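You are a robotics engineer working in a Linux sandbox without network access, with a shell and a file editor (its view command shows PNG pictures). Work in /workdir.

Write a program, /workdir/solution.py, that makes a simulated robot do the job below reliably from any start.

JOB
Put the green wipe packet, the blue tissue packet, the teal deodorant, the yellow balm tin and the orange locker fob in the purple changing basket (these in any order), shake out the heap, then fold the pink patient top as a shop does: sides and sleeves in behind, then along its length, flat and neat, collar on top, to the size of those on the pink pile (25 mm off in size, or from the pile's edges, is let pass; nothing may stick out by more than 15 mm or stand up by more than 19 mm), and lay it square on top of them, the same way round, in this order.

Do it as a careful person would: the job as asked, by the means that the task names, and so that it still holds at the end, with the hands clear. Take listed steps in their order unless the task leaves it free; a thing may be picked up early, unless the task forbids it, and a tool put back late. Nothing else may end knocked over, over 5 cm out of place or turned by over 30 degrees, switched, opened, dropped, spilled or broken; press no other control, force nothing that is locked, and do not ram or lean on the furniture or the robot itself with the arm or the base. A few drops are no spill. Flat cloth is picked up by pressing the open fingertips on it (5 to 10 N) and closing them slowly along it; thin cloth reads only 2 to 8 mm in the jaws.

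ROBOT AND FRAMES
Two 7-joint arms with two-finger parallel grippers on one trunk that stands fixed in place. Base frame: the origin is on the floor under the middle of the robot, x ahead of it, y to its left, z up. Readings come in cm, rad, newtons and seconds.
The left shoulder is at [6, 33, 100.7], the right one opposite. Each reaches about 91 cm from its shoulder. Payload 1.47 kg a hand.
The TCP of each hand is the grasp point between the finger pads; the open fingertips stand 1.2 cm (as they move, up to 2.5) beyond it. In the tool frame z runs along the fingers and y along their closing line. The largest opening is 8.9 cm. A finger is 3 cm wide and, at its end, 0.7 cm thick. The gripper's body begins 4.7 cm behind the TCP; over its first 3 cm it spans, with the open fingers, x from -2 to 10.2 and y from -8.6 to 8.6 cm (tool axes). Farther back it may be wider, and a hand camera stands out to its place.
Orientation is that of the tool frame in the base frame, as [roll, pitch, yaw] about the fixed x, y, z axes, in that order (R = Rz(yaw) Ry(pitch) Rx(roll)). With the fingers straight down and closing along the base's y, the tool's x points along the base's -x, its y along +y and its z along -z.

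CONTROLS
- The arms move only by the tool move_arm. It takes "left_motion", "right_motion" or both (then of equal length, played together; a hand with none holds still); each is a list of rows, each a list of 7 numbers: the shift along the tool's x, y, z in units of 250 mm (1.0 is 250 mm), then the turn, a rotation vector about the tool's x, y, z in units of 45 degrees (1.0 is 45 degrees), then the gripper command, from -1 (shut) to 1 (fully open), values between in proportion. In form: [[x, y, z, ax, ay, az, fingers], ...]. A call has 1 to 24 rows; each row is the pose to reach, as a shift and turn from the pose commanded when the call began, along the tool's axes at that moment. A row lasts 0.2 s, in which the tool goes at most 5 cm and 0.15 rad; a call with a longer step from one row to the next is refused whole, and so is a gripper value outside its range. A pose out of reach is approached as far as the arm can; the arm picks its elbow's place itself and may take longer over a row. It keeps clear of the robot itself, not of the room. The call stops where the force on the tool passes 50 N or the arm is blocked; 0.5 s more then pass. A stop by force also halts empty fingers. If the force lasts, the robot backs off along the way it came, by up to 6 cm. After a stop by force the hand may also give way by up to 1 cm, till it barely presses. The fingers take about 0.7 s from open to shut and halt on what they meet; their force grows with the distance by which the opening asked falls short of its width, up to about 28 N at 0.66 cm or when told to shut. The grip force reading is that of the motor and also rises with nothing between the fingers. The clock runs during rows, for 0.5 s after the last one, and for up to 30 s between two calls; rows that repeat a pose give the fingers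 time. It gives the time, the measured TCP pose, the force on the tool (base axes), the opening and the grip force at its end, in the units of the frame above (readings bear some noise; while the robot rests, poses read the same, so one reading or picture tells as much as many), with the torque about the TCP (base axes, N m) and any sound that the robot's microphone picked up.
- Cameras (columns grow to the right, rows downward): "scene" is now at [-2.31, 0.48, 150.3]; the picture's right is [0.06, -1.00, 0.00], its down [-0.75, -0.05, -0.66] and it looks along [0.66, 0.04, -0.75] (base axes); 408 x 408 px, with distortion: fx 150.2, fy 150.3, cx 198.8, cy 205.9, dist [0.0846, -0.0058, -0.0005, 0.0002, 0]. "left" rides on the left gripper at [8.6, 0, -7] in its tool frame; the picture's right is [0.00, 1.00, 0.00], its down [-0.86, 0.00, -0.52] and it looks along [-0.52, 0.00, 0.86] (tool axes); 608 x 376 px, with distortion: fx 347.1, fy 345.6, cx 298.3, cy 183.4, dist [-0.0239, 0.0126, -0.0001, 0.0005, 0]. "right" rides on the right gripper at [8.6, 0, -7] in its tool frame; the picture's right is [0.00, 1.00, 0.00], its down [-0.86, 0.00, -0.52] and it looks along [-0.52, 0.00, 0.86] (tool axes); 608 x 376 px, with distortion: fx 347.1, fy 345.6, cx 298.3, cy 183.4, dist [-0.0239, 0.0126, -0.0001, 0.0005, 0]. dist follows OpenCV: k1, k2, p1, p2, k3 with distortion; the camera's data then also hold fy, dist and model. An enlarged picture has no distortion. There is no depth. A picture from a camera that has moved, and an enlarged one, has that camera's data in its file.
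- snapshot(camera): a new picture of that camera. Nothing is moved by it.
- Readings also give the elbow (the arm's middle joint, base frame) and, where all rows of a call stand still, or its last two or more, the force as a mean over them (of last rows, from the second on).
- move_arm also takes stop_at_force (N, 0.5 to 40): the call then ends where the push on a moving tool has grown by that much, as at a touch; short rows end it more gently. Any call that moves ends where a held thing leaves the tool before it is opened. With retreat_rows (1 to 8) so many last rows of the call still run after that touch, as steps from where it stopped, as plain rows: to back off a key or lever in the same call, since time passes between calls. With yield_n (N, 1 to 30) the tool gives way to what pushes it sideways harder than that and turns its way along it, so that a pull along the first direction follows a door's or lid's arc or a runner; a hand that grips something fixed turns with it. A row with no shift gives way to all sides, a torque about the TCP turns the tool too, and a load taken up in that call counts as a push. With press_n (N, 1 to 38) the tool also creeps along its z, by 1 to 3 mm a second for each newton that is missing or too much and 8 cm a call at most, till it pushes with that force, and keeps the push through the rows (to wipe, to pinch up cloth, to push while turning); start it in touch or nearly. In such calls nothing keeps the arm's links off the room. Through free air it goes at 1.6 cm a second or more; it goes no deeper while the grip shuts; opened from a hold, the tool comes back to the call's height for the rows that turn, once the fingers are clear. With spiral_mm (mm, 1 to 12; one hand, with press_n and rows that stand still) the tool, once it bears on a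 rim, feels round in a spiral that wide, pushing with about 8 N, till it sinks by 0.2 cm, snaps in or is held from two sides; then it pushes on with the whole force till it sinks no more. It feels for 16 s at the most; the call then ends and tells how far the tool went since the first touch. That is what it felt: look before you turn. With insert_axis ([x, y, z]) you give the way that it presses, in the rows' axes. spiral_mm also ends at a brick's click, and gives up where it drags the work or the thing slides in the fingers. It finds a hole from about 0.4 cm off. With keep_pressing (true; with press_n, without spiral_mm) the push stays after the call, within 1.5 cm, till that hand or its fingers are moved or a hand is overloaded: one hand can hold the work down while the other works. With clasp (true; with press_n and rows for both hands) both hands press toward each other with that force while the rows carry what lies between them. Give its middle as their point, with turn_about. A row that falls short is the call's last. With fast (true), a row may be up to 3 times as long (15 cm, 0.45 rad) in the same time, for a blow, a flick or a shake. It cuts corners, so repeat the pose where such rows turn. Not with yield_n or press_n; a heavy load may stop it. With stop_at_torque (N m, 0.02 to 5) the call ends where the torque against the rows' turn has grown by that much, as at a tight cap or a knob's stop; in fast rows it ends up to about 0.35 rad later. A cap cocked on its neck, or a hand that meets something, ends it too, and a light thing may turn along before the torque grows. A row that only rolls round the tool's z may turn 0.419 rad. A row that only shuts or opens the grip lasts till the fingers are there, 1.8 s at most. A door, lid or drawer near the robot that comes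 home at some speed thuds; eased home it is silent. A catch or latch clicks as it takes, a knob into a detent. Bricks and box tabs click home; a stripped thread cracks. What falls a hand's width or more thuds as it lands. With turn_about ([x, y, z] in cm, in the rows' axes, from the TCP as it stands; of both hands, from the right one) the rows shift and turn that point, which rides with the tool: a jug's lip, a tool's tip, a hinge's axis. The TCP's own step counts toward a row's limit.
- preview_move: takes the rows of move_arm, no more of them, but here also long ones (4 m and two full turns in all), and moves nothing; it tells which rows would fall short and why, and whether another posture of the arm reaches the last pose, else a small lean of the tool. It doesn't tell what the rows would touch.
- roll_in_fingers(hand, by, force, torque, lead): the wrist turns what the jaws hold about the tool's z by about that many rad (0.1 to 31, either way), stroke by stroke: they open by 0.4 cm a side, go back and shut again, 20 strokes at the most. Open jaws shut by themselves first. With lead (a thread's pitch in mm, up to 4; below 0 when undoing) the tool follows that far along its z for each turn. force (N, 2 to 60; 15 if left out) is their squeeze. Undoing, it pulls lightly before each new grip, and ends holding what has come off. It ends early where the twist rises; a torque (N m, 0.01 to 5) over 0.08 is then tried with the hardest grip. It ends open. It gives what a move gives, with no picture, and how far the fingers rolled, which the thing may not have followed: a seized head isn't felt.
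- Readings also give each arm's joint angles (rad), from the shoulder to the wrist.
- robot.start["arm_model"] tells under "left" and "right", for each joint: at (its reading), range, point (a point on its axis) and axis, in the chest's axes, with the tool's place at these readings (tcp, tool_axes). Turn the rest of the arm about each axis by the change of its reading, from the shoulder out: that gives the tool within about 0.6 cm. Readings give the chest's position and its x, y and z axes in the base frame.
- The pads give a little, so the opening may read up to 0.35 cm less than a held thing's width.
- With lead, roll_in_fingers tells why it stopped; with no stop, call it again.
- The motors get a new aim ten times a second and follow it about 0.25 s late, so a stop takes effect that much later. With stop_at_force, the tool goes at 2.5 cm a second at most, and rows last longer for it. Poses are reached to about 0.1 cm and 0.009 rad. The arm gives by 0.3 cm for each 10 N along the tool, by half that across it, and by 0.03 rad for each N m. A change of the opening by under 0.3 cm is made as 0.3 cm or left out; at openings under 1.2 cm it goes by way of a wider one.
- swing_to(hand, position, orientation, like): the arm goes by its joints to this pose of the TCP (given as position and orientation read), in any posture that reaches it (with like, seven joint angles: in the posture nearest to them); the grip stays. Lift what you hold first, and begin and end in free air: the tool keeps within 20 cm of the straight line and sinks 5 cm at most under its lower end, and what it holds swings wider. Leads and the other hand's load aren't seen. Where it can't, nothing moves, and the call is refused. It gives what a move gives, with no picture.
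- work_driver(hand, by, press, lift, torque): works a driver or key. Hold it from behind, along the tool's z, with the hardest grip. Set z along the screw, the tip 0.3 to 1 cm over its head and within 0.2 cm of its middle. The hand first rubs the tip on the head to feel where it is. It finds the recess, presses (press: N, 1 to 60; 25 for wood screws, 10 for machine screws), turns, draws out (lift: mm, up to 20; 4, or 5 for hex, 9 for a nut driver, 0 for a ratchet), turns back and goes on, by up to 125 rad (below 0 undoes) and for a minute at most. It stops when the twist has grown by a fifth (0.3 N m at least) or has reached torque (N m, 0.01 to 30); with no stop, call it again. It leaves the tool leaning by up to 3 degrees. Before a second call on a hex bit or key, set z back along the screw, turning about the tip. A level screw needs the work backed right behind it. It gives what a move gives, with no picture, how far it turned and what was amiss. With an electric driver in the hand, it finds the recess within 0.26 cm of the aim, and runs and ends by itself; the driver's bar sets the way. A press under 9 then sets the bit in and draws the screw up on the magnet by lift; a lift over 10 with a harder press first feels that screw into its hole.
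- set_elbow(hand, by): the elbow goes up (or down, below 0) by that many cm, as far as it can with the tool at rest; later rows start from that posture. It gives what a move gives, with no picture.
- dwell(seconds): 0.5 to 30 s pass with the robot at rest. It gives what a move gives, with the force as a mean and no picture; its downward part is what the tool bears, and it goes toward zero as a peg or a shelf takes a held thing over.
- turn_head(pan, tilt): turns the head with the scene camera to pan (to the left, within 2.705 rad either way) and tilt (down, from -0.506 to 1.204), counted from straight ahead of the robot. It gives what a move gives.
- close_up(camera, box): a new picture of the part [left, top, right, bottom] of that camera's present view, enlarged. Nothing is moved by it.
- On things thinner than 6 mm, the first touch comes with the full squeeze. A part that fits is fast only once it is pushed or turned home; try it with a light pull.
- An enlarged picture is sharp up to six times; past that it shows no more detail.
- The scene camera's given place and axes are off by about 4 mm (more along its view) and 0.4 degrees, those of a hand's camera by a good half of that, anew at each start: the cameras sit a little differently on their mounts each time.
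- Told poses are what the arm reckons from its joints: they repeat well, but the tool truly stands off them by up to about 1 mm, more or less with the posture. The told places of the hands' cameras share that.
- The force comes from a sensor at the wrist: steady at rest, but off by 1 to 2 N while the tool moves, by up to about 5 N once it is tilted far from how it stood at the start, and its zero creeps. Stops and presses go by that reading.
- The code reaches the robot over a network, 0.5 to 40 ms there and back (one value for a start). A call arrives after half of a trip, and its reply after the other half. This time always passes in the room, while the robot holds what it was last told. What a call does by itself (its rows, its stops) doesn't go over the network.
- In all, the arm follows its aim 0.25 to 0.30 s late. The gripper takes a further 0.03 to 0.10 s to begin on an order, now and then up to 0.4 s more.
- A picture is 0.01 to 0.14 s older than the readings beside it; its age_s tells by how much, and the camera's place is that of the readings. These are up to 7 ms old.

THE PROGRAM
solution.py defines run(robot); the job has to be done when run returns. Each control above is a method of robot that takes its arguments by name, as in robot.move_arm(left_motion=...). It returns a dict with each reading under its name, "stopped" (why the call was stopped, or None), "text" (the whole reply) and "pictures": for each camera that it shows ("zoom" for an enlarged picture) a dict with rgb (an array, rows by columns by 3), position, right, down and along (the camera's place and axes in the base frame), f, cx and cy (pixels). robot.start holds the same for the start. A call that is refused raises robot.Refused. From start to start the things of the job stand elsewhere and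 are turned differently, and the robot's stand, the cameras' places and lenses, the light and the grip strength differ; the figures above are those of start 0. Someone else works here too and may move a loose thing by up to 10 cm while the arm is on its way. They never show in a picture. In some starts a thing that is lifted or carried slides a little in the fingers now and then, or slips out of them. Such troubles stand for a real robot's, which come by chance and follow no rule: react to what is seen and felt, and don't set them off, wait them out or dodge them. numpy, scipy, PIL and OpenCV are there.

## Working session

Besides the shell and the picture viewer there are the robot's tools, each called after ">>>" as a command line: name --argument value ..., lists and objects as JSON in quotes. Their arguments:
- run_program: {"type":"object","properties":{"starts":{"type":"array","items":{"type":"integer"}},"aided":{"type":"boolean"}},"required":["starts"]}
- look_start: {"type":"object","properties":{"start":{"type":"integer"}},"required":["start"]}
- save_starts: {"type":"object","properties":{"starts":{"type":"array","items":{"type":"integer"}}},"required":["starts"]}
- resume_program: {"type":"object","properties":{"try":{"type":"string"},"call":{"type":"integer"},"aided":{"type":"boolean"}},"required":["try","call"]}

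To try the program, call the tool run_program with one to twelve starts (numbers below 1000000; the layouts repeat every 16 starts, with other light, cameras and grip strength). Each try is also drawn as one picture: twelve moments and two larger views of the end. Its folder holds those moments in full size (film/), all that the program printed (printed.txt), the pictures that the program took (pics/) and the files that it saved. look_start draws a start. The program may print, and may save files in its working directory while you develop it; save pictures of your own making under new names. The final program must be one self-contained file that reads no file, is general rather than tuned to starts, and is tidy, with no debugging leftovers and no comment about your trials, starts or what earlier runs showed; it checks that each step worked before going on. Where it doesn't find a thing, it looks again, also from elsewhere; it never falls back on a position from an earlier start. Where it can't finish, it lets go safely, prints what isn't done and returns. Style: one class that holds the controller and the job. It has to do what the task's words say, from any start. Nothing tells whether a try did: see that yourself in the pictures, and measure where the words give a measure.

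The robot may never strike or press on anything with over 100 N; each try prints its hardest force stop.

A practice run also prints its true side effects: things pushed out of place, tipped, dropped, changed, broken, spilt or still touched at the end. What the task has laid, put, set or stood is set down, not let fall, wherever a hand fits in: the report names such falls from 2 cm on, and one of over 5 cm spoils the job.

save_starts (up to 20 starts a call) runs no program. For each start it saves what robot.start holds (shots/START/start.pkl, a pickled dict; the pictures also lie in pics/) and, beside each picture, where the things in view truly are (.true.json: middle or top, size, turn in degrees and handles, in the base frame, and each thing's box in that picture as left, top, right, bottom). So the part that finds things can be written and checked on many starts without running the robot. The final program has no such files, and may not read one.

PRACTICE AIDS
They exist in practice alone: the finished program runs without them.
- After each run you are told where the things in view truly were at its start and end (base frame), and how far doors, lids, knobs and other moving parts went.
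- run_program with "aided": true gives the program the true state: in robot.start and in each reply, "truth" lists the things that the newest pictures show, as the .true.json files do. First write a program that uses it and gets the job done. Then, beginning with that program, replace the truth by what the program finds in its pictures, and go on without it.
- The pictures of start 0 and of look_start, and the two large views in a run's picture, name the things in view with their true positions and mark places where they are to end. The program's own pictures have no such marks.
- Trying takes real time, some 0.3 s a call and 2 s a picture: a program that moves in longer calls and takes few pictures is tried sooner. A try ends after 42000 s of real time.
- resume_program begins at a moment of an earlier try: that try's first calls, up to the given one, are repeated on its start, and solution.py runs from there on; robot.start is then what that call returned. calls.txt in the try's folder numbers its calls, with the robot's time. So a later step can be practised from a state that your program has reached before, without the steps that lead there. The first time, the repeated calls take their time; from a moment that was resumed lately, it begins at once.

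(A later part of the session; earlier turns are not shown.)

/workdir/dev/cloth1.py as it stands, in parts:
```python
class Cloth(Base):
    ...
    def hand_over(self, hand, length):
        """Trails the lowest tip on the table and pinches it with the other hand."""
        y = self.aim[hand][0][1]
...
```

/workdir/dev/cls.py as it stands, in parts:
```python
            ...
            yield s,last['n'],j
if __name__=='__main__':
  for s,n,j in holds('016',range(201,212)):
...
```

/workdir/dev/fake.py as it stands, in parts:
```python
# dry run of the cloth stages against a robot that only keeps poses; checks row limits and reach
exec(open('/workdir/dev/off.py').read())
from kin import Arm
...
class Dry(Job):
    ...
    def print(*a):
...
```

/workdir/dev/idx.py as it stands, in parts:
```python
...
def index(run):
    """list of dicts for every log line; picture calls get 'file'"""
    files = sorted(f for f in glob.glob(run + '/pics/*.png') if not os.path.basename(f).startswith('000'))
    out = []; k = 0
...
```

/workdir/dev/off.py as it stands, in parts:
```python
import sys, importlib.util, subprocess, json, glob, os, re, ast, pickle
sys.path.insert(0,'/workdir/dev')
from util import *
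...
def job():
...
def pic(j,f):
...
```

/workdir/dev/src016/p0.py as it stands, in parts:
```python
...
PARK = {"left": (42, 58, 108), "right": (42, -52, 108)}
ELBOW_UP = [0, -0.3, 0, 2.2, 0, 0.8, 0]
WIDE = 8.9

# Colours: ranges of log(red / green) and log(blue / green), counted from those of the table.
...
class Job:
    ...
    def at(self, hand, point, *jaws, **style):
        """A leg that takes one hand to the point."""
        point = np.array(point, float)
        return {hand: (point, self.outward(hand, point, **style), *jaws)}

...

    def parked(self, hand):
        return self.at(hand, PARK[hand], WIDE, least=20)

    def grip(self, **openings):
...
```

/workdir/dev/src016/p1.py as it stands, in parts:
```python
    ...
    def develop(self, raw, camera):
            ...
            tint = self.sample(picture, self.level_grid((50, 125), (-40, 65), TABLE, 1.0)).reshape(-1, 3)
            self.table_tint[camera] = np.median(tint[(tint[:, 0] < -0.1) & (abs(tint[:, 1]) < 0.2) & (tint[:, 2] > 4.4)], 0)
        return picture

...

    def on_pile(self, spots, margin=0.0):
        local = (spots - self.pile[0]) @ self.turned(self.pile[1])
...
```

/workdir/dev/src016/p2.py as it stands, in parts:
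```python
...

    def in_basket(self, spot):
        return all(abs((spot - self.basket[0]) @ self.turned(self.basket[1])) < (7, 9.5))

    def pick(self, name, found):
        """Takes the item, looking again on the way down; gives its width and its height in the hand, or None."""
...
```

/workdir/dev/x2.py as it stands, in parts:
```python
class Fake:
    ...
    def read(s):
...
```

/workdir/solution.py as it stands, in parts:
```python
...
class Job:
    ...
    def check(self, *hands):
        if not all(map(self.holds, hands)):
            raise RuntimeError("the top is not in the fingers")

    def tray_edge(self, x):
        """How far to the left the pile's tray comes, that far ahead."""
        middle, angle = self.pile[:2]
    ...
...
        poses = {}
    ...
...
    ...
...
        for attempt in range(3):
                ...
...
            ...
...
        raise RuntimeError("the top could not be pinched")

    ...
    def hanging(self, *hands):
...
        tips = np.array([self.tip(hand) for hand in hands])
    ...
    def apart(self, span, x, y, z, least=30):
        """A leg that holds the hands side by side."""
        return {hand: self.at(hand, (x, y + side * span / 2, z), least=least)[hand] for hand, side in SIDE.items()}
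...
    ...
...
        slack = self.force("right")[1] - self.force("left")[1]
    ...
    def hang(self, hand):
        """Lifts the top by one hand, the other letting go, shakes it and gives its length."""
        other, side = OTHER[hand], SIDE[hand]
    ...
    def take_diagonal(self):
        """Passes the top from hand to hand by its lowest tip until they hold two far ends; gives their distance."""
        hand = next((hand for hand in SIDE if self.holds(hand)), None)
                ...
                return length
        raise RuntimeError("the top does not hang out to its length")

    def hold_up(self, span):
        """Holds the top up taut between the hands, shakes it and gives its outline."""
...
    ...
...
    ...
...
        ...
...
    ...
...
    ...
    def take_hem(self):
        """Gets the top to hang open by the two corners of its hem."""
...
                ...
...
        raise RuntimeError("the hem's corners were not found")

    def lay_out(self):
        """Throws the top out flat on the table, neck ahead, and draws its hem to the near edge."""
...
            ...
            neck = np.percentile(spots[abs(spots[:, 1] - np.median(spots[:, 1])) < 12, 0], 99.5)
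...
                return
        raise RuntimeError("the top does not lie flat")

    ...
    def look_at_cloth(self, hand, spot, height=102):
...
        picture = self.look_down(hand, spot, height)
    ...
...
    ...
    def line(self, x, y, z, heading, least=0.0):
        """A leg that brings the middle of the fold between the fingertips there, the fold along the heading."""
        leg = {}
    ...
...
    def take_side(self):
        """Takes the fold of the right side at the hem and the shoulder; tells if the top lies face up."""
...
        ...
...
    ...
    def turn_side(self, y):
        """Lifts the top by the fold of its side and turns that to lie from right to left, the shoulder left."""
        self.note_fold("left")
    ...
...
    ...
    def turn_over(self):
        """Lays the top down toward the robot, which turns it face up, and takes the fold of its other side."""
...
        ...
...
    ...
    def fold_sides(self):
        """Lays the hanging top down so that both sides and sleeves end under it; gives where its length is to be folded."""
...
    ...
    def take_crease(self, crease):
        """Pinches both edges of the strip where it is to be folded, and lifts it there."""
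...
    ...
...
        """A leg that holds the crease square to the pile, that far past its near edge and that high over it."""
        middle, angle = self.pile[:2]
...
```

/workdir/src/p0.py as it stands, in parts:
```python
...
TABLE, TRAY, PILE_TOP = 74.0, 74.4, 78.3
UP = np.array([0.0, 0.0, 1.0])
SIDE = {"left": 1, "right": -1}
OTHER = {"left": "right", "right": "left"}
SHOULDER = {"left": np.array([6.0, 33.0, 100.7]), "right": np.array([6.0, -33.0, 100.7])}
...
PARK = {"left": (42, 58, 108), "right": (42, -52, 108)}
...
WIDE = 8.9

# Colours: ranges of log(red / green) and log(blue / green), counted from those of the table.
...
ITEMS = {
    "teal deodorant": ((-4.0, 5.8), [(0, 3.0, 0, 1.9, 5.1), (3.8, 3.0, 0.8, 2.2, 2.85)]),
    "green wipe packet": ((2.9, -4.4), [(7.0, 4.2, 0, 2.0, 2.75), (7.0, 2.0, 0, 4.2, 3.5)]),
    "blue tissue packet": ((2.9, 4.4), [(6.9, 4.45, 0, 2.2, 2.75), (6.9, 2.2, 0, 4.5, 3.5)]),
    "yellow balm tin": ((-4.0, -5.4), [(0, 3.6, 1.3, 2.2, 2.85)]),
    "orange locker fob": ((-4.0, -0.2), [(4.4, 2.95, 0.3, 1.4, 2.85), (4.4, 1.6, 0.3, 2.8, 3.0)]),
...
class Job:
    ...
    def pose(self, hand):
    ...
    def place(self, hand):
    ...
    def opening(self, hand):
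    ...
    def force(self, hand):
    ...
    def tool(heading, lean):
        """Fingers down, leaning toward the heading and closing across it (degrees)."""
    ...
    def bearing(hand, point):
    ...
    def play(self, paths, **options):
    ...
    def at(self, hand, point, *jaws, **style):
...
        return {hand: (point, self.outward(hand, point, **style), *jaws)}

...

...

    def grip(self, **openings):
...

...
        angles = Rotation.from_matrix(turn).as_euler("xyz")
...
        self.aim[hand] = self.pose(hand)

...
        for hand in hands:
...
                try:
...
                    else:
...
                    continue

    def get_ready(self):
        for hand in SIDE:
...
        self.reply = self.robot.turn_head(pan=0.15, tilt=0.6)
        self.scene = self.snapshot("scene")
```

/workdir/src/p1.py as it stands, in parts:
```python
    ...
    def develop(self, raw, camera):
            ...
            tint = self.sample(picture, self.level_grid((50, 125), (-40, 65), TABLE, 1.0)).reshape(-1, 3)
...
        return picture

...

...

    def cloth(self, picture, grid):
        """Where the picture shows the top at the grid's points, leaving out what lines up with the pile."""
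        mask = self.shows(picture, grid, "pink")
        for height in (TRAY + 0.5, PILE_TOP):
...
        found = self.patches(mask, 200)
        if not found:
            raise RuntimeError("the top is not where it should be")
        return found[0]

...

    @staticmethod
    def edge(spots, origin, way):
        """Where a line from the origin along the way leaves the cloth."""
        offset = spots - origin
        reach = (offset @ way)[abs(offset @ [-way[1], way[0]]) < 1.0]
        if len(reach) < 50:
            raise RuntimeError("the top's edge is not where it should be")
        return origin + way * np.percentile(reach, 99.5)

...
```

View /tmp/a.png

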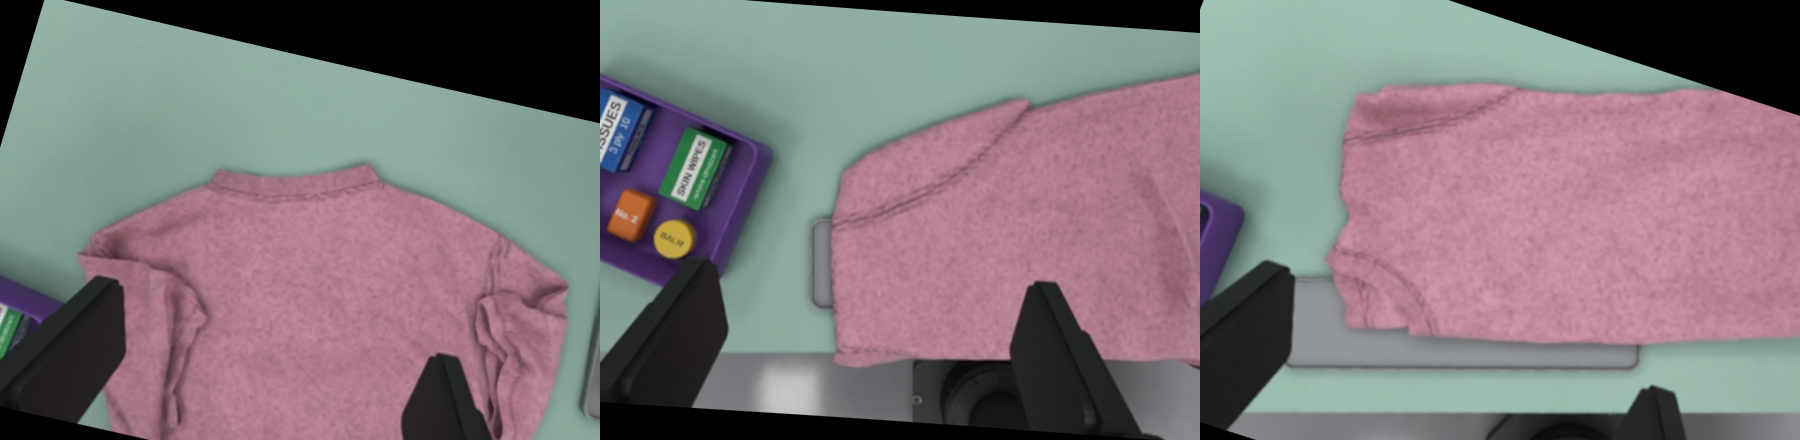

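```bash
cd /workdir; cp -r src dev/src016; python3 - <<'E'
import re
p=open('src/p0.py').read()
p=p.replace('''ELBOW_UP = [0, -0.3, 0, 2.2, 0, 0.8, 0]
WIDE = 8.9
''','''REACH = 87.0
WIDE = 8.9
''')
p=p.replace('''        """A leg that takes one hand to the point."""
        point = np.array(point, float)
''','''        """A leg that takes one hand to the point, or as near to it as the arm reaches."""
        offset = np.array(point, float) - SHOULDER[hand]
        offset[:2] *= min(np.sqrt(REACH ** 2 - offset[2] ** 2) / np.hypot(*offset[:2]), 1)
        point = SHOULDER[hand] + offset
''')
p=p.replace('''    def parked(self, hand):
        return self.at(hand, PARK[hand], WIDE, least=20)
''','''    def parked(self, *hands):
        return {hand: self.at(hand, PARK[hand], WIDE, least=20)[hand] for hand in hands}
''')
a=p.index('    def get_ready(self):')
p=p[:a]+'''    def swing(self, hand, point, turn):
        """Takes a hand to the pose by its joints, so that the elbow ends on top."""
        like = [-SIDE[hand] * np.radians(self.bearing(hand, point)), -0.3, 0, 2.2, 0, 0.8, 0]
        angles = Rotation.from_matrix(turn).as_euler("xyz")
        self.reply = self.robot.swing_to(hand=hand, position=point.tolist(), orientation=angles.tolist(), like=like)
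        self.aim[hand] = self.pose(hand)

    def straighten(self, *hands, beyond=0.8):
        """Brings elbows that have drifted aside back on top, where the arms reach farthest and move most freely."""
        for hand in hands:
            if abs(self.reply[hand + "_joint angles"][2]) > beyond:
                try:
                    if self.holds(hand):
                        self.reply = self.robot.set_elbow(hand=hand, by=20)
                    else:
                        self.swing(hand, *self.aim[hand])
                except self.robot.Refused:
                    print('refused to straighten', hand)  #D
                    continue

    def get_ready(self):
        for hand in SIDE:
            self.swing(hand, *self.parked(hand)[hand][:2])
        self.reply = self.robot.turn_head(pan=0.15, tilt=0.6)
        self.scene = self.snapshot("scene")
'''
open('src/p0.py','w').write(p)

p=open('src/p1.py').read()
p=p.replace('''            self.table_tint[camera] = np.median(tint[(tint[:, 0] < -0.1) & (abs(tint[:, 1]) < 0.2) & (tint[:, 2] > 4.4)], 0)
''','''            tint = tint[tint[:, 2] > 4.2]
            greenest = np.median(tint[tint[:, 0] < np.percentile(tint[:, 0], 35)], 0)
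            self.table_tint[camera] = np.median(tint[abs(tint - greenest)[:, :2].max(1) < 0.08], 0)
''')
a=p.index('    def on_pile(self')
p=p[:a]+'''    def within(self, spots, thing, length, width):
        """Which spots lie in a rectangle of that size round the thing."""
        local = abs((spots - thing[0]) @ self.turned(thing[1]))
        return (local[..., 0] < length / 2) & (local[..., 1] < width / 2)

    def cloth(self, picture, grid):
        """Where the picture shows the top at the grid's points, leaving out what lines up with the pile."""
        mask = self.shows(picture, grid, "pink")
        for height in (TRAY + 0.5, PILE_TOP):
            mask &= ~self.within(self.shadow(picture, grid, height), self.pile, LENGTH + 4, WIDTH + 4)
        found = self.patches(mask, 200)
        if not found:
            raise RuntimeError("the top is not where it should be")
        return found[0]

    def spread(self, xs, ys, picture=None, pitch=0.25):
        """The spots in that part of the table which the top covers, as the picture or else the head shows them."""
        grid = self.level_grid(xs, ys, TABLE + 0.6, pitch)
        return grid[self.cloth(picture or self.zoom(grid[::10, ::10]), grid)][:, :2]

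    @staticmethod
    def edge(spots, origin, way):
        """Where a line from the origin along the way leaves the cloth."""
        offset = spots - origin
        reach = (offset @ way)[abs(offset @ [-way[1], way[0]]) < 1.0]
        if len(reach) < 50:
            raise RuntimeError("the top's edge is not where it should be")
        return origin + way * np.percentile(reach, 99.5)

    def find_neck(self, spots, guess, heading, half):
        """The middle of the neck's edge, the top's turn and the misfit, from the outline that far to either side."""
        offsets, best = np.arange(-100, 101) * 0.3, (None, None, np.inf)
        for angle in np.radians(heading + np.arange(-21, 22, 3)):
            along, across = ((spots - guess) @ self.turned(angle)).T
            outline = np.full(len(offsets), -50.0)
            np.maximum.at(outline, np.clip(np.round(across / 0.3).astype(int) + 100, 0, 200), along)
            for middle in offsets[abs(offsets) < 9]:
                near = abs(offsets - middle) < half
                rest = outline[near] - np.interp(abs(offsets[near] - middle), *SHOULDERS)
                misfit = np.minimum(abs(rest - np.median(rest)), 2).mean()
                if misfit < best[2]:
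                    best = guess + self.turned(angle) @ (np.median(rest), middle), angle, misfit
        return best

    def neckline(self, picture, neck, height):
        """How plainly the seam of the front's deep neckline shows below the neck, from 0 to 1."""
        local = self.level_grid((-17, 2), (-12, 12), height, 0.2)
        grid = np.dstack([local[..., :2] @ self.turned(neck[1]).T + neck[0], local[..., 2]])
        inside = cv2.erode(self.shows(picture, grid, "pink").astype(np.float32), np.ones((3, 3)))
        light = np.nan_to_num(self.sample(picture, grid)[..., 2]) * inside
        near, wide = (cv2.GaussianBlur(light, (0, 0), blur) / (cv2.GaussianBlur(inside, (0, 0), blur) + 1e-3) for blur in (1, 4))
        dark = cv2.GaussianBlur(np.clip(wide - near, -0.03, 0.03) * inside, (0, 0), 1) / 0.03
        across, scores = np.linspace(-7.4, 7.4, 61), []
        for angle in np.radians([-6, -3, 0, 3, 6]):
            for depth in (0.8, 0.9, 1.0, 1.1, 1.2):
                arc = np.c_[depth * (0.075 * across ** 2 + 0.0004 * across ** 4), across] @ self.turned(angle).T
                rows, columns = np.round(arc / 0.2).astype(int).T
                scores += [dark[rows + low, columns + middle].mean() for low in range(25, 54) for middle in range(50, 71)]
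        return max(scores)
'''
open('src/p1.py','w').write(p)

p=open('src/p2.py').read()
p=p.replace('''    def in_basket(self, spot):
        return all(abs((spot - self.basket[0]) @ self.turned(self.basket[1])) < (7, 9.5))

''','')
open('src/p2.py','w').write(p)
E
cat > src/constants.txt <<'E'
LENGTH, WIDTH = 36.0, 27.6  # of a folded top
SHOULDERS = (0, 4, 7.5, 8.8, 12, 19), (0, 0.25, 1.05, -0.5, -1.7, -4.9)  # their outline, outward from the neck's middle
FINGER = 2.5  # how far the shut fingertips stand beyond the grasp point
CLOSING = [6, 6, 5.25, 4.5, 3.75, 3, 2.25, 1.5, 0]  # the openings, row by row, that gather flat cloth
AHEAD, LEFT = np.array([1.0, 0.0]), np.array([0.0, 1.0])
# Rows of (x, z) that throw the top out ahead by its hem, and of (distance past the pile's near edge, height over
# the pile) that swing it out over the pile once it is folded.
FLING = [(62, 139), (74, 139), (62, 138), (53, 137), (52, 137), (53, 139), (65, 134), (76, 128), (75, 139), (80, 130),
         (83, 117), (81, 104), (72, 96), (63, 86)]
SWING = [(2, 38), (1, 38), (-11, 38), (-13, 37), (-2, 37), (10, 35), (16, 36), (15, 23), (14, 10)]
E
cat > src/p3.py <<'E'

    # ---- Handling cloth

    def tip(self, hand):
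        point, turn = self.aim[hand]
        return point + FINGER * turn[:, 2]

    def middle(self):
        return (self.tip("left") + self.tip("right")) / 2

    def span(self):
        return np.linalg.norm(self.tip("left") - self.tip("right"))

    def holds(self, hand):
        return self.jaws[hand] == 0 and self.opening(hand) > 0.08

    def check(self, *hands):
        if not all(map(self.holds, hands)):
            raise RuntimeError("the top is not in the fingers")

    def tray_edge(self, x):
        """How far to the left the pile's tray comes, that far ahead."""
        middle, angle = self.pile[:2]
        return middle[1] + 15.5 / np.cos(angle) + (x - middle[0]) * np.tan(angle)

    def pinch(self, **grips):
        """Presses open fingertips on the cloth and closes them along it; a grip is (point under it, orientation)."""
        poses = {}
        for hand, (point, turn) in grips.items():
            poses[hand] = point + 0.9 * UP - 2.3 * turn[:, 2] + 1.5 * np.clip(4 * turn[2, 0], -1, 1) * turn[:, 0], turn
        if self.go({hand: (point - 4 * axes[:, 2] + 5 * UP, axes, CLOSING[0]) for hand, (point, axes) in poses.items()}, poses):
            self.play({hand: [(*pose, jaws) for jaws in CLOSING] for hand, pose in poses.items()},
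                      press_n=7, insert_axis=(-turn[2]).tolist())
            self.go(self.shifted(1.5 * UP, *poses))
        print('pinch', {hand: (grips[hand][0].round(1).tolist(), self.opening(hand)) for hand in grips})  #D

    def letting_go(self, *hands, jaws=4.0, back=7.0):
        """Legs that open the fingers and draw them back."""
        return ({hand: (self.place(hand), None, jaws) for hand in hands},
                {hand: (self.place(hand) - back * self.aim[hand][1][:, 2] + 2 * UP, None) for hand in hands})

    def aside(self, *hands):
        """A leg that takes empty hands out of the head's view, ready to come back."""
        return {hand: self.at(hand, (52, self.tray_edge(70) + 22 + 40 * SIDE[hand], 104), 6.0, least=10)[hand] for hand in hands}

    def pinch_tips(self, inset, **tips):
        """Pinches the parts of the cloth that stick out farthest; a tip is (the way it points, about where, how near)."""
        for attempt in range(3):
            ys = [near[1] for _, near, _ in tips.values()]
            spots = self.spread((50.5, 96), (min(ys) - 24, max(ys) + 24))
            spots = spots[~self.within(spots, self.pile, LENGTH + 10, WIDTH + 9) & ~self.within(spots, self.basket, 22, 27)]
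            points = {}
            for hand, (way, near, within) in tips.items():
                own = spots[np.linalg.norm(spots - SHOULDER[hand][:2], axis=1) < 80]
                if len(own) < 100:
                    raise RuntimeError("the top lies out of reach")
                reach = own @ self.way(way)[:2] - 3 * np.maximum(np.linalg.norm(own - near, axis=1) - within, 0)
                end = own[np.argmin(np.linalg.norm(own - own[reach > reach.max() - 0.6].mean(0), axis=1))]
                points[hand] = np.append(own[np.linalg.norm(own - end, axis=1) < inset + 2 * attempt].mean(0), TABLE)
                print('tip', hand, near, end)  #D
            lean = max(self.lean(hand, point + 3 * UP, 10, 61) for hand, point in points.items())
            self.pinch(**{hand: (point, self.tool(self.bearing(hand, point), lean)) for hand, point in points.items()})
            tips = {hand: tip for hand, tip in tips.items() if not self.holds(hand)}
            if not tips:
                return
            self.go(*self.letting_go(*tips), self.aside(*tips))
            self.straighten(*tips, beyond=0.4)
        raise RuntimeError("the top could not be pinched")

    def shake(self, *hands, rest=7):
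        lifts = [-7, 0] * 3 + [0] * rest
        self.play({hand: [(self.place(hand) + lift * UP, self.aim[hand][1], 0.0) for lift in lifts] for hand in hands}, fast=True)
        self.check(*hands)

    def hanging(self, *hands):
        """The top's outline as it hangs, from right to left: each y and how far it hangs below the fingertips there."""
        tips = np.array([self.tip(hand) for hand in hands])
        x, _, z = tips.mean(0)
        y, drop = np.meshgrid(np.arange(tips[:, 1].min() - 20, tips[:, 1].max() + 20, 0.5), np.arange(0, z - TABLE + 4, 0.5), indexing="ij")
        grid = np.dstack([np.full_like(y, x), y, z - drop])
        depths = (self.cloth(self.zoom(grid[::10, ::10]), grid) * drop).max(1)
        print('outline', hands, round(self.span(), 1), depths[2::6].round().astype(int))  #D
        return y[:, 0], depths

    def apart(self, span, x, y, z, least=30):
        """A leg that holds the hands side by side."""
        return {hand: self.at(hand, (x, y + side * span / 2, z), least=least)[hand] for hand, side in SIDE.items()}

    def part(self, by):
        """Moves the hands, which stand side by side, that much farther apart."""
        self.go({hand: (self.place(hand) + (0, side * by / 2, 0), None) for hand, side in SIDE.items()})
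        self.check(*SIDE)

    def stretch(self, most, step, pull):
        """Parts the hands until the cloth between them is taut, with about that pull."""
        slack = self.force("right")[1] - self.force("left")[1]
        while self.span() < most:
            self.part(step)
            felt = (self.force("right")[1] - self.force("left")[1] - slack) / 2
            print('stretch', round(self.span(), 1), round(felt, 1))  #D
            if felt > 1.1:
                if abs(pull - felt) > 0.5:
                    self.part(np.clip((pull - felt) / 1.3, -0.8 * step, 1.0))
                return

    # ---- Shaking the heap out

    def hang(self, hand):
        """Lifts the top by one hand, the other letting go, shakes it and gives its length."""
        other, side = OTHER[hand], SIDE[hand]
        y = 12 if hand == "right" else self.tray_edge(70) + 15
        if self.holds(other):
            self.go({**self.at(hand, (70, y + 8 * side, 118), least=30), **self.at(other, (74, y - 22 * side, 108), least=30)})
            self.grip(**{other: WIDE})
        else:
            self.go(self.at(hand, (70, y, 110), least=30))
        self.go({**self.at(hand, (63, y, 149)), **self.parked(other)})
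        self.straighten(other)
        self.shake(hand)
        return self.hanging(hand)[1].max()

    def hand_over(self, hand, length):
        """Trails the lowest tip on the table and pinches it with the other hand."""
        heading = 37 if hand == "left" else -45
        start = np.array([66.5, self.place(hand)[1], min(TABLE + length + 2, 149)])
        self.go(self.at(hand, start, limit=63), self.at(hand, start + 21 * self.way(heading) - 17 * UP, limit=63), step=3.5)
        self.check(hand)
        self.pinch_tips(4, **{OTHER[hand]: (heading + 180, (start + 3 * self.way(heading))[:2], 14)})

    def take_diagonal(self):
        """Passes the top from hand to hand by its lowest tip until they hold two far ends; gives their distance."""
        hand = next((hand for hand in SIDE if self.holds(hand)), None)
        if hand is None:
            hand = "left"
            self.go(*self.letting_go(*SIDE), self.parked(*SIDE))
            self.straighten(*SIDE, beyond=0.3)
            self.pinch_tips(4, left=(143, np.array([76.0, 12.0]), 18))
        for passes in range(6):
            length = self.hang(hand)
            self.hand_over(hand, length)
            hand = OTHER[hand]
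            if passes and length > 58:
                return length
        raise RuntimeError("the top does not hang out to its length")

    def hold_up(self, span):
        """Holds the top up taut between the hands, shakes it and gives its outline."""
        y = self.tray_edge(60) + 26
        self.go(self.apart(min(span, max(self.span(), 30)), 70, y, 112), self.apart(span, 62, y, 142, least=60))
        self.stretch(82, 2.8, 0.8)
        self.shake(*SIDE)
        return self.hanging(*SIDE)

    def trail(self, tip, depth, goal):
        """Legs that lower the hanging top so that its part at y = tip lies stretched toward the robot at y = goal."""
        span, y, z = self.place("left")[1] - self.place("right")[1], goal + self.middle()[1] - tip, TABLE + depth + 3
        return self.apart(span - 1.5, 66, y, z), self.apart(span - 4, 84, y, max(z - 17, 89))

    def take_next_corner(self, ys, depths):
        """Moves one hand to the hanging tip that lies at the same end of the top as the other hand's; gives a safe span."""
        offsets = ys - self.middle()[1]
        steps = (depths[:-8] - depths[8:]) * np.sign(offsets[4:-4]) * (abs(offsets[4:-4]) < self.span() / 2 + 2)
        if self.span() > 53 and steps.max() > 15:  # a sleeve's notch points to the hand that has the hem
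            side = -np.sign(offsets[steps.argmax() + 4])
            best, span = np.argmax(depths - 0.8 * side * offsets), 44
        else:  # the top hangs lowest on the side of the hand to be kept
            side = 1 if offsets[depths > depths.max() - 10].mean() > 0 else -1
            best, span = np.argmax(depths), 30 if self.span() > 53 else 44
        keeper, mover = ("left", "right") if side > 0 else ("right", "left")
        goal = np.array([70, self.tray_edge(70) + 18])
        kept, moved = (self.tip(hand)[1] - ys[best] for hand in (keeper, mover))
        print('next corner', keeper, steps.max(), offsets[best], depths[best], span)  #D
        self.go(*self.trail(ys[best], depths[best], goal[1]),
                {**self.at(keeper, (84, goal[1] + side * max(side * kept - 6, 24), 90), least=30),
                 **self.at(mover, (86, goal[1] - side * max(-side * moved - 14, 8), 86), least=30)}, step=3.5)
        self.go(*self.letting_go(mover), self.aside(mover))
        self.check(keeper)
        self.straighten(mover)
        self.pinch_tips(4, **{mover: (180, goal, 11)})
        return span

    def flip(self, ys, depths):
        """Lays the hanging top down and takes it by the two corners of its lower end; gives a safe span."""
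        y = self.tray_edge(70) + 27
        low = ys[depths > depths.max() - 9].mean()
        self.go(*self.trail(low, depths.max(), y), self.apart(min(self.span() - 4, 44), 85, y, 86), step=3.5)
        self.go(*self.letting_go(*SIDE, jaws=6.0), self.apart(64, 62, y, 106, least=10))
        self.straighten(*SIDE, beyond=0.3)
        self.pinch_tips(5.5, **{hand: (180 - 45 * side, np.array([69, y + 20 * side]), 13) for hand, side in SIDE.items()})
        return self.span() - 3

    def take_hem(self):
        """Gets the top to hang open by the two corners of its hem."""
        span, end = min(self.take_diagonal() - 12, 56), None
        for _ in range(7):
            ys, depths = self.hold_up(span)
            wide = self.span() > 53
            evenness = np.sum(depths > depths.max() - 9) / np.sum(depths > depths.max() - 25)
            square = evenness > (0.85 if wide else 0.7)
            print('hold', end, round(self.span(), 1), round(evenness, 2), np.sum(depths > depths.max() - 25) / 2, depths.max())  #D
            if end == "hem" and square and not wide:
                return
            if square or end == "neck":
                # Only the sleeves span so wide. Corners that were kept are twisted, so the hem is always taken afresh.
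                end = "hem" if wide or end == "neck" else "neck"
                span = self.flip(ys, depths)
            else:
                end = None
                span = self.take_next_corner(ys, depths)
        raise RuntimeError("the hem's corners were not found")

    def lay_out(self):
        """Throws the top out flat on the table, neck ahead, and draws its hem to the near edge."""
        span, y = self.place("left")[1] - self.place("right")[1] - 0.5, self.tray_edge(60) + 25
        legs = [self.apart(span, x, y, z, least=np.interp(z, (86, 132), (10, 62))) for x, z in FLING]
        for _ in range(3):
            self.go(legs[0], rest=2)
            self.straighten(*SIDE, beyond=0.5)
            self.go(*legs[1:], step=14.8)
            self.go(self.apart(span, 53, self.tray_edge(56) + 6.5 + WIDTH / 2, 82, least=20), step=3)
            self.check(*SIDE)
            spots = self.spread((54, 128), (y - 39, y + 35), pitch=0.4)
            neck = np.percentile(spots[abs(spots[:, 1] - np.median(spots[:, 1])) < 12, 0], 99.5)
            print('laid out', neck, len(spots) * 0.16, [np.sum(abs(spots[:, 0] - x) < 2) * 0.04 for x in range(60, 112, 8)])  #D
            if neck > 103:
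                return
        raise RuntimeError("the top does not lie flat")
E
cat > src/p4.py <<'E'

    # ---- Folding

    def look_at_cloth(self, hand, spot, height=102):
        """A picture from above the spot, and the spots round it that the top covers."""
        picture = self.look_down(hand, spot, height)
        return picture, self.spread((spot[0] - 22, spot[0] + 22), (spot[1] - 30, spot[1] + 30), picture, 0.2)

    def pinch_folds(self, heading, lean, **grips):
        """Pinches up front and back in ridges along the heading; a grip is (point, shift for another try)."""
        for attempt, thickness in enumerate((0.3, 0.3, 0.1)):
            self.pinch(**{hand: (np.add(point, attempt * np.append(shift, 0)), self.tool(heading, lean)) for hand, (point, shift) in grips.items()})
            grips = {hand: grip for hand, grip in grips.items() if not self.holds(hand) or self.opening(hand) < thickness}
            if not grips:
                return
            self.go(*self.letting_go(*grips, jaws=6.0, back=3))
        raise RuntimeError("the top could not be pinched")

    def line(self, x, y, z, heading, least=0.0):
        """A leg that brings the middle of the fold between the fingertips there, the fold along the heading."""
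        leg = {}
        for hand, along in self.fold.items():
            point = np.array([x, y, z]) + along * self.way(heading)
            turn = self.outward(hand, point + 2 * UP, least, 63, ridge=heading)
            leg[hand] = point - FINGER * turn[:, 2], turn
        return leg

    def note_fold(self, front):
        self.fold = {front: self.span() / 2, OTHER[front]: -self.span() / 2}

    def shoulder(self, neck):
        """Where the fold of the side to the right of the neck is taken."""
        return np.append(neck[0] + self.turned(neck[1]) @ (-4.9, -WIDTH / 2), TABLE)

    def take_side(self):
        """Takes the fold of the right side at the hem and the shoulder; tells if the top lies face up."""
        y = self.middle()[1] - WIDTH / 2
        self.go(*self.letting_go("right"), self.shifted((0, -4, -2), "left"))
        hem = self.edge(self.look_at_cloth("right", (58, y + 3), 96)[1], np.array([60, y]), -AHEAD)
        self.pinch_folds(0, 0, right=((max(hem[0] + 3, 51), y, TABLE), 1.5 * AHEAD))
        shift = np.array([28 - self.place("right")[0], 8, 0])
        self.go(self.shifted(4 * UP, "right"),
                {"right": (self.place("right") + shift + 6 * UP, None), "left": (self.place("left") + shift, self.tool(20, -25))}, step=3)
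        self.check("right")
        self.go(*self.letting_go("left"), self.at("left", (46, 40, 104), least=10))
        self.straighten("left")
        guess = np.array([80, self.tip("right")[1] + WIDTH / 2])
        picture, spots = self.look_at_cloth("left", guess - 2)
        neck = self.find_neck(spots, guess, 0, 17)
        if neck[2] > 0.8:
            raise RuntimeError("the neck is not at the top's far end")
        front = self.neckline(picture, neck, TABLE + 0.5)
        print('neck', neck, 'front', front, 'hem', hem)  #D
        shoulder = self.shoulder(neck)
        self.pinch_folds(0, self.lean("left", shoulder + 3 * UP, 15, 61) + 3, left=(shoulder, -1.5 * AHEAD))
        return front > 0.5

    def turn_side(self, y):
        """Lifts the top by the fold of its side and turns that to lie from right to left, the shoulder left."""
        self.note_fold("left")
        start, legs = self.middle(), []
        for heading, z in ((0, 90), (15, 106), (35, 118), (60, 123), (90, 124)):
            part = heading / 90
            legs.append(self.line(start[0] + (72 - start[0]) * part ** 2, start[1] + (y - start[1]) * part, z, heading, 30 * part))
        self.go(*legs)
        self.hang_side()

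    def hang_side(self):
        self.check(*SIDE)
        self.stretch(63, 1.6, 2.3)
        self.note_fold("left")
        self.shake(*SIDE)
        self.hanging(*SIDE)

    def lying(self, x, y, over):
        """A leg that holds the side's fold that far over the table at the shoulder, and over the pile at the hem."""
        leg = self.line(x, y, TABLE + over, 90, 10)
        leg["right"] = leg["right"][0] + (PILE_TOP - TABLE) * UP, leg["right"][1]
        return leg

    def turn_over(self):
        """Lays the top down toward the robot, which turns it face up, and takes the fold of its other side."""
        y = self.tray_edge(74) - 10 + self.fold["left"]
        self.go(self.line(84, y, 122, 90), self.line(85, y, 112, 90), self.lying(50.5, y, 1.7), step=3.5)
        self.part(-1.5)
        guess, hem = self.tip("left")[:2] + (11, 5), self.tip("right")[:2] + (WIDTH - 3, 1.5)
        self.go(*self.letting_go(*SIDE, back=12), self.aside(*SIDE))
        self.straighten(*SIDE, beyond=0.3)
        self.look_down("right", hem, 104)  #D
        self.go(self.aside("right"))  #D
        neck = self.find_neck(self.look_at_cloth("left", guess + (5, -4))[1], guess, 90, 12)
        print('turn over', guess, neck, hem)  #D
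        if neck[2] > 0.8:
            raise RuntimeError("the neck is not where it should be")
        self.pinch_folds(90, 0, left=(self.shoulder(neck), -1.5 * LEFT), right=((*hem, PILE_TOP), 2 * LEFT))
        self.note_fold("left")
        self.go(self.line(72, y + 2, 92, 90), self.line(72, y + 4, 124, 90))
        self.hang_side()

    def fold_sides(self):
        """Lays the hanging top down so that both sides and sleeves end under it; gives where its length is to be folded."""
        crease = max(self.tray_edge(56), self.tray_edge(76)) + 7
        y = crease + LENGTH - 5.5 - self.fold["left"]
        self.go(self.line(76, y, 124, 90), self.line(74, y, TABLE + 45, 90), self.line(43, y, TABLE + 26, 90, 10),
                self.line(55, y, TABLE + 24, 90, 10), self.lying(74, y, 2.5), step=3.5)
        for _ in range(3):  # drawing the upper fold away rolls the lower one after it by half as much
            self.check(*SIDE)
            spots = self.spread((46, 72), (crease - 4, crease + 32))
            lacks = []
            for station in (crease + 26, crease + 1):
                far = np.interp(station, *np.array([self.tip("right"), self.tip("left")]).T[1::-1]) + 1.8
                lacks.append(WIDTH - far + self.edge(spots, np.array([70, station]), -AHEAD)[0])
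            print('lacks', lacks)  #D
            pulls = {"left": lacks[0], "right": 1.5 * lacks[1] - 0.5 * lacks[0] - 0.5}
            if max(pulls.values()) < 0.6:
                break
            self.go({hand: (self.place(hand) + (np.clip(1.8 * pull, 0, 82 - self.tip(hand)[0]), 0, 0),
                            self.outward(hand, self.place(hand) + (8, 0, 0), 10, 63, ridge=90)) for hand, pull in pulls.items()}, step=2)
        self.go({hand: (self.place(hand) - (0, 0.8 * side, 0.8), None) for hand, side in SIDE.items()})
        self.go(*self.letting_go(*SIDE, jaws=3.0, back=10), self.aside(*SIDE))
        return crease

    def take_crease(self, crease):
        """Pinches both edges of the strip where it is to be folded, and lifts it there."""
        self.straighten(*SIDE, beyond=0.3)
        self.zoom([(44, crease - 30, TABLE), (90, crease + 42, TABLE)])  #D
        picture, spots = self.look_at_cloth("left", (68, crease + 15), 110)
        crease = np.percentile(spots[:, 1], 99.8) - LENGTH - 0.3
        near, far = np.array([[self.edge(spots, np.array([68, crease + along]), way)[0] for along in range(2, 31, 7)] for way in (-AHEAD, AHEAD)])
        neck = self.find_neck(spots, np.array([(near[-1] + far[-1]) / 2, crease + LENGTH]), 90, 12)
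        print('strip', crease, near, far, neck, self.neckline(picture, neck, TABLE + 0.8))  #D
        self.go(self.at("left", (48, crease + 16, 96), least=20))
        lean = self.lean("right", (far[0] - 2.5, crease, TABLE + 3), 18, 61) + 8
        self.pinch_folds(0, lean, left=((near[0] + 2, crease, TABLE), 1.0 * AHEAD), right=((far[0] - 2.5, crease, TABLE), -1.0 * AHEAD))
        self.note_fold("right")
        x = self.middle()[0]
        self.go(self.shifted(10 * UP, *SIDE), self.line(x - 2, crease, 99, -20, 30), self.line(x - 5, crease - 2, 114, -55, 35))
        self.check(*SIDE)

    def over_pile(self, ahead, height, least=35):
        """A leg that holds the crease square to the pile, that far past its near edge and that high over it."""
        middle, angle = self.pile[:2]
        return self.line(*middle + self.turned(angle) @ (ahead - LENGTH / 2, 0), PILE_TOP + height, np.degrees(angle) - 90, least)

    def lay_on_pile(self):
        self.go(self.over_pile(*SWING[0]), rest=6)
        self.straighten(*SIDE, beyond=0.6)
        self.zoom([(*self.pile[0] - 26, 120), (*self.pile[0] + 26, TABLE)])  #D
        self.go(*[self.over_pile(*row) for row in SWING[1:]], step=14.8)
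        self.zoom([(*self.pile[0] - 26, TABLE), (*self.pile[0] + 26, TABLE)])  #D
        self.go(self.over_pile(2.5, 2.0, 48), step=2.5)
        self.check(*SIDE)
        self.zoom([(*self.pile[0] - 26, TABLE), (*self.pile[0] + 26, TABLE)])  #D
        self.go(*self.letting_go(*SIDE, jaws=2.5))
        self.go(self.shifted(12 * UP, *SIDE), self.parked(*SIDE))
        self.zoom([(*self.pile[0] - 26, TABLE), (*self.pile[0] + 26, TABLE)])  #D
        self.look_down("right", self.pile[0], 116)
        self.go(self.parked("right"))

    def fold_top(self):
        self.take_hem()
        self.lay_out()
        self.fold_laid()

    def fold_laid(self):
        face_up = self.take_side()
        self.turn_side(self.tray_edge(70) + 14)
        if not face_up:
            self.turn_over()
        self.take_crease(self.fold_sides())
        self.lay_on_pile()
E
cat > src/p5.py <<'E'

    # ---- The job

    def work(self):
        self.get_ready()
        self.survey()
        for name in ITEMS:
            if not self.stow(name):
                print(f"Not done: the {name} is not in the basket.")
        for _ in range(3):
            try:
                return self.fold_top()
            except (RuntimeError, self.robot.Refused) as trouble:
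                print(f"Starting over: {trouble}.")


def run(robot):
    Job(robot).work()
E
python3 dev/build.py
```

```text
889 lines
```

```bash
cd /workdir; python3 - <<'E'
p=open('src/p3.py').read()
p=p.replace('''        hand = next((hand for hand in SIDE if self.holds(hand)), None)
        if hand is None:
            hand = "left"
            self.go(*self.letting_go(*SIDE), self.parked(*SIDE))
            self.straighten(*SIDE, beyond=0.3)
            self.pinch_tips(4, left=(143, np.array([76.0, 12.0]), 18))
''','''        hand = max(SIDE, key=self.holds)
        free = [OTHER[hand]] if self.holds(hand) else list(SIDE)
        self.go(*self.letting_go(*free), self.parked(*free))
        self.straighten(*free, beyond=0.3)
        if not self.holds(hand):
            self.pinch_tips(4, left=(143, np.array([76.0, 12.0]), 18))
''')
p=p.replace("axis=1) < 80]","axis=1) < 84]")
p=p.replace("best, span = np.argmax(depths - 0.8 * side * offsets), 44","best, span = np.argmax((depths - 0.8 * side * offsets) * (depths > 20)), 44")
p=p.replace('''        kept, moved = (self.tip(hand)[1] - ys[best] for hand in (keeper, mover))
''','''        y = goal[1] + side * max(abs(self.tip(keeper)[1] - ys[best]) - 6, 24)
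''')
p=p.replace('''                {**self.at(keeper, (84, goal[1] + side * max(side * kept - 6, 24), 90), least=30),
                 **self.at(mover, (86, goal[1] - side * max(-side * moved - 14, 8), 86), least=30)}, step=3.5)
''','''                {**self.at(keeper, (84, y, 90), least=30), **self.at(mover, (86, y - side * (self.span() - 16), 86), least=30)}, step=3.5)
''')
open('src/p3.py','w').write(p)
p=open('src/p4.py').read()
a=p.index('    def line(self'); b=p.index('    def note_fold')
p=p[:a]+'''    def holding(self, hand, point, heading, least=10.0):
        """The pose that has the fingertips at the point and the fold between them along the heading."""
        turn = self.outward(hand, point + 2 * UP, least, 63, ridge=heading)
        return point - FINGER * turn[:, 2], turn

    def line(self, x, y, z, heading, least=0.0):
        """A leg that brings the middle of the fold between the hands there, the fold along the heading."""
        return {hand: self.holding(hand, (x, y, z) + along * self.way(heading), heading, least) for hand, along in self.fold.items()}

'''+p[b:]
a=p.index('        leg = self.line(x, y, TABLE + over'); b=p.index('    def turn_over')
p=p[:a]+'''        return {hand: self.holding(hand, np.array([x, y + self.fold[hand], floor + over]), 90)
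                for hand, floor in (("left", TABLE), ("right", PILE_TOP))}

'''+p[b:]
p=p.replace('''            self.go({hand: (self.place(hand) + (np.clip(1.8 * pull, 0, 82 - self.tip(hand)[0]), 0, 0),
                            self.outward(hand, self.place(hand) + (8, 0, 0), 10, 63, ridge=90)) for hand, pull in pulls.items()}, step=2)
''','''            self.go({hand: self.holding(hand, self.tip(hand) + (min(max(1.8 * pull, 0), 82 - self.tip(hand)[0]), 0, 0), 90)
                     for hand, pull in pulls.items()}, step=2)
''')
open('src/p4.py','w').write(p)
E
cd dev; cat > /tmp/n.py <<'E'
exec(open('/workdir/dev/off.py').read())
from idx import *
for s in range(200,212):
    run=f'/workdir/runs/016_start{s}'; j=job(); fs=sorted(f for f in glob.glob(run+'/pics/*.png') if '/000' not in f)
    first={}
    for f in fs:
        cam='left' if 'left' in f else 'right' if 'right' in f else 'scene'
        if cam not in first: first[cam]=f; p=pic(j,f)
    out=[]
    if 'right' in first:
        p=pic(j,first['right']); pile=j.find_pile(p)
        if pile:
            grid=j.level_grid((44,112),(-62,12),PILE_TOP,0.2); spots=grid[j.patches(j.shows(p,grid,'pink'))[0]][:,:2]
            neck=j.find_neck(spots,pile[0]+(17,0),0,12); out=[pile[0],np.degrees(pile[1]).round(),neck[0],np.degrees(neck[1]).round(),round(neck[2],2),round(float(j.neckline(p,neck,PILE_TOP)),2)]
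    print(s,{k:v.round(2) for k,v in j.table_tint.items()},out)
run='/workdir/runs/016_start204'; I=index(run); j=job()
fl=[d for d in I if 'file' in d and 'left' in d['file']]; pic(j,fl[0]['file'])
st=[eval(d['line'].split('STATE')[1]) for d in I if 'STATE' in d['line']][0]; j.pile=(np.array(st['pile'][0]),st['pile'][1])
import time
for n,c,h,half in((154,(80,18),0,17),(170,(58,33),90,12),(200,(60,30),90,12),(154,(70,2),-90,12)):
    p=pic(j,[d for d in fl if d['n']==n][0]['file']); t=time.time()
    spots=j.spread((c[0]-22,c[0]+22),(c[1]-30,c[1]+30),p,0.2); neck=j.find_neck(spots,np.array(c,float),h,half)
    print(n,neck,j.neckline(p,neck,74.5),time.time()-t)
E
python3 /tmp/n.py 2>&1 | tail -20
cat > /tmp/c.py <<'E'
import sys; sys.path.insert(0,'/workdir/dev')
exec(open('/workdir/dev/cls.py').read().split("if __name__")[0])
import builtins; P=builtins.print
def print(*a): pass
for s,n,j in holds('016',range(201,212)):
    if j.span()<53: continue
    ys,depths=j.hanging(*SIDE); offsets=ys-j.middle()[1]
    steps = (depths[:-8] - depths[8:]) * np.sign(offsets[4:-4]) * (abs(offsets[4:-4]) < j.span() / 2 + 2)
    side = -np.sign(offsets[steps.argmax() + 4]); best=np.argmax((depths - 0.8 * side * offsets) * (depths > 20))
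    P(s,n,round(j.span()),steps.max(),offsets[steps.argmax()+4].round(),offsets[best].round(),depths[best], 'N' if steps.max()>15 else 'C')
E
python3 /tmp/c.py
```

```text
200 {'scene': array([-0.07, -0.17,  5.27], dtype=float32), 'right': array([-0.15, -0.13,  5.13], dtype=float32), 'left': array([-0.14, -0.13,  5.24], dtype=float32)} [array([ 72.32, -30.93]), np.float64(-0.0), array([ 88.38, -30.93]), np.float64(0.0), np.float64(0.18), 0.98]
201 {'scene': array([-0.3 , -0.02,  5.18], dtype=float32), 'right': array([-0.27, -0.02,  5.28], dtype=float32), 'left': array([-0.2 , -0.07,  5.11], dtype=float32)} [array([ 72.69, -30.45]), np.float64(-3.0), array([ 88.9 , -31.31]), np.float64(-3.0), np.float64(0.2), 0.97]
202 {'scene': array([-0.17, -0.1 ,  5.24], dtype=float32), 'right': array([-0.19, -0.1 ,  4.96], dtype=float32), 'left': array([-0.13, -0.13,  5.18], dtype=float32)} [array([ 74.51, -21.78]), np.float64(2.0), array([ 90.49, -21.23]), np.float64(3.0), np.float64(0.19), 0.97]
203 {'scene': array([-0.17, -0.1 ,  5.29], dtype=float32), 'right': array([-0.15, -0.1 ,  5.13], dtype=float32), 'left': array([-0.17, -0.07,  5.26], dtype=float32)} [array([ 75.38, -23.63]), np.float64(12.0), array([ 91.2 , -20.51]), np.float64(12.0), np.float64(0.19), 0.97]
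204 {'scene': array([-0.12, -0.11,  5.13], dtype=float32), 'right': array([-0.18, -0.08,  5.11], dtype=float32), 'left': array([-0.19, -0.07,  5.17], dtype=float32)} [array([ 74.53, -28.96]), np.float64(-11.0), array([ 90.46, -31.83]), np.float64(-9.0), np.float64(0.22), 0.98]
205 {'scene': array([-0.21, -0.05,  5.23], dtype=float32), 'right': array([-0.17, -0.12,  5.25], dtype=float32), 'left': array([-0.17, -0.07,  5.24], dtype=float32)} [array([ 74.5, -29.2]), np.float64(6.0), array([ 90.65, -27.48]), np.float64(6.0), np.float64(0.19), 0.98]
206 {'scene': array([-0.25, -0.02,  5.3 ], dtype=float32), 'right': array([-0.21, -0.04,  5.19], dtype=float32), 'left': array([-0.23, -0.01,  5.28], dtype=float32)} [array([ 74.61, -17.94]), np.float64(9.0), array([ 90.53, -15.38]), np.float64(9.0), np.float64(0.19), 0.97]
207 {'scene': array([-0.19, -0.1 ,  5.1 ], dtype=float32), 'right': array([-0.19, -0.09,  5.05], dtype=float32), 'left': array([-0.23, -0.05,  5.24], dtype=float32)} [array([ 73.88, -23.37]), np.float64(4.0), array([ 90.07, -22.51]), np.float64(3.0), np.float64(0.22), 0.97]
208 {'scene': array([-0.16, -0.1 ,  5.06], dtype=float32), 'right': array([-0.19, -0.07,  5.24], dtype=float32), 'left': array([-0.19, -0.08,  5.08], dtype=float32)} [array([ 74.21, -31.53]), np.float64(-2.0), array([ 90.4 , -32.39]), np.float64(-3.0), np.float64(0.21), 0.97]
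209 {'scene': array([-0.22, -0.06,  5.18], dtype=float32), 'right': array([-0.26, -0.04,  5.13], dtype=float32), 'left': array([-0.27, -0.02,  5.24], dtype=float32)} [array([ 72.26, -18.57]), np.float64(9.0), array([ 88.27, -16.29]), np.float64(9.0), np.float64(0.2), 0.98]
210 {'scene': array([-0.18, -0.06,  5.15], dtype=float32), 'right': array([-0.2 , -0.04,  5.15], dtype=float32), 'left': array([-0.23, -0.04,  5.22], dtype=float32)} [array([ 70.46, -25.22]), np.float64(2.0), array([ 86.66, -24.66]), np.float64(3.0), np.float64(0.2), 0.98]
211 {'scene': array([-0.17, -0.08,  5.13], dtype=float32), 'right': array([-0.16, -0.09,  5.16], dtype=float32), 'left': array([-0.23, -0.05,  5.09], dtype=float32)} [array([ 71.14, -23.52]), np.float64(-3.0), array([ 87.11, -24.36]), np.float64(-3.0), np.float64(0.19), 0.97]
154 (array([82.02, 18.3 ]), np.float64(0.0), np.float64(0.15934333365749395)) 0.20921445 0.21642661094665527
170 (array([55.84, 34.04]), np.float64(1.6231562043547265), np.float64(0.6017295072579578)) 0.1971877 0.20297026634216309
200 (array([68.74, 30.57]), np.float64(1.5184364492350666), np.float64(0.40206968944261695)) 0.17542826 0.20867323875427246
154 (array([61.18, -6.57]), np.float64(-1.8325957145940461), np.float64(0.5608699241915467)) 0.2870188 0.22089505195617676
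201 128 69 23.0 17.0 15.0 37.5 N
201 173 72 18.0 17.0 15.0 39.5 N
202 116 64 21.5 -28.0 -26.0 29.0 N
202 161 59 7.5 30.0 -2.0 26.0 C
202 197 62 7.5 26.0 6.0 21.5 C
203 119 67 22.0 -20.0 -18.0 39.0 N
203 156 59 25.5 -19.0 -17.0 36.0 N
203 208 69 23.0 -20.0 -18.0 34.0 N
204 108 64 40.5 -25.0 -22.0 44.0 N
204 251 63 10.5 27.0 20.0 27.0 C
205 110 69 20.5 -19.0 -17.0 39.5 N
206 118 61 31.5 30.0 28.0 33.5 N
206 153 61 16.5 32.0 21.0 21.5 N
207 138 66 14.0 33.0 10.0 30.0 C
207 173 57 19.0 -27.0 -23.0 23.0 N
208 109 67 18.0 -26.0 -24.0 28.5 N
208 198 70 21.5 -16.0 -13.0 42.5 N
208 240 64 23.5 -16.0 -14.0 40.5 N
209 122 69 10.5 34.0 12.0 22.5 C
209 158 58 24.0 -29.0 -27.0 24.0 N
209 200 64 13.0 -33.0 -25.0 21.5 C
210 113 71 25.5 -19.0 -17.0 46.5 N
210 170 69 17.5 -12.0 -9.0 40.5 N
210 214 66 20.5 -17.0 -15.0 42.0 N
211 111 61 6.0 -31.0 -13.0 21.0 C
211 180 71 24.0 17.0 15.0 45.0 N
211 264 53 29.5 25.0 21.0 35.5 N
```

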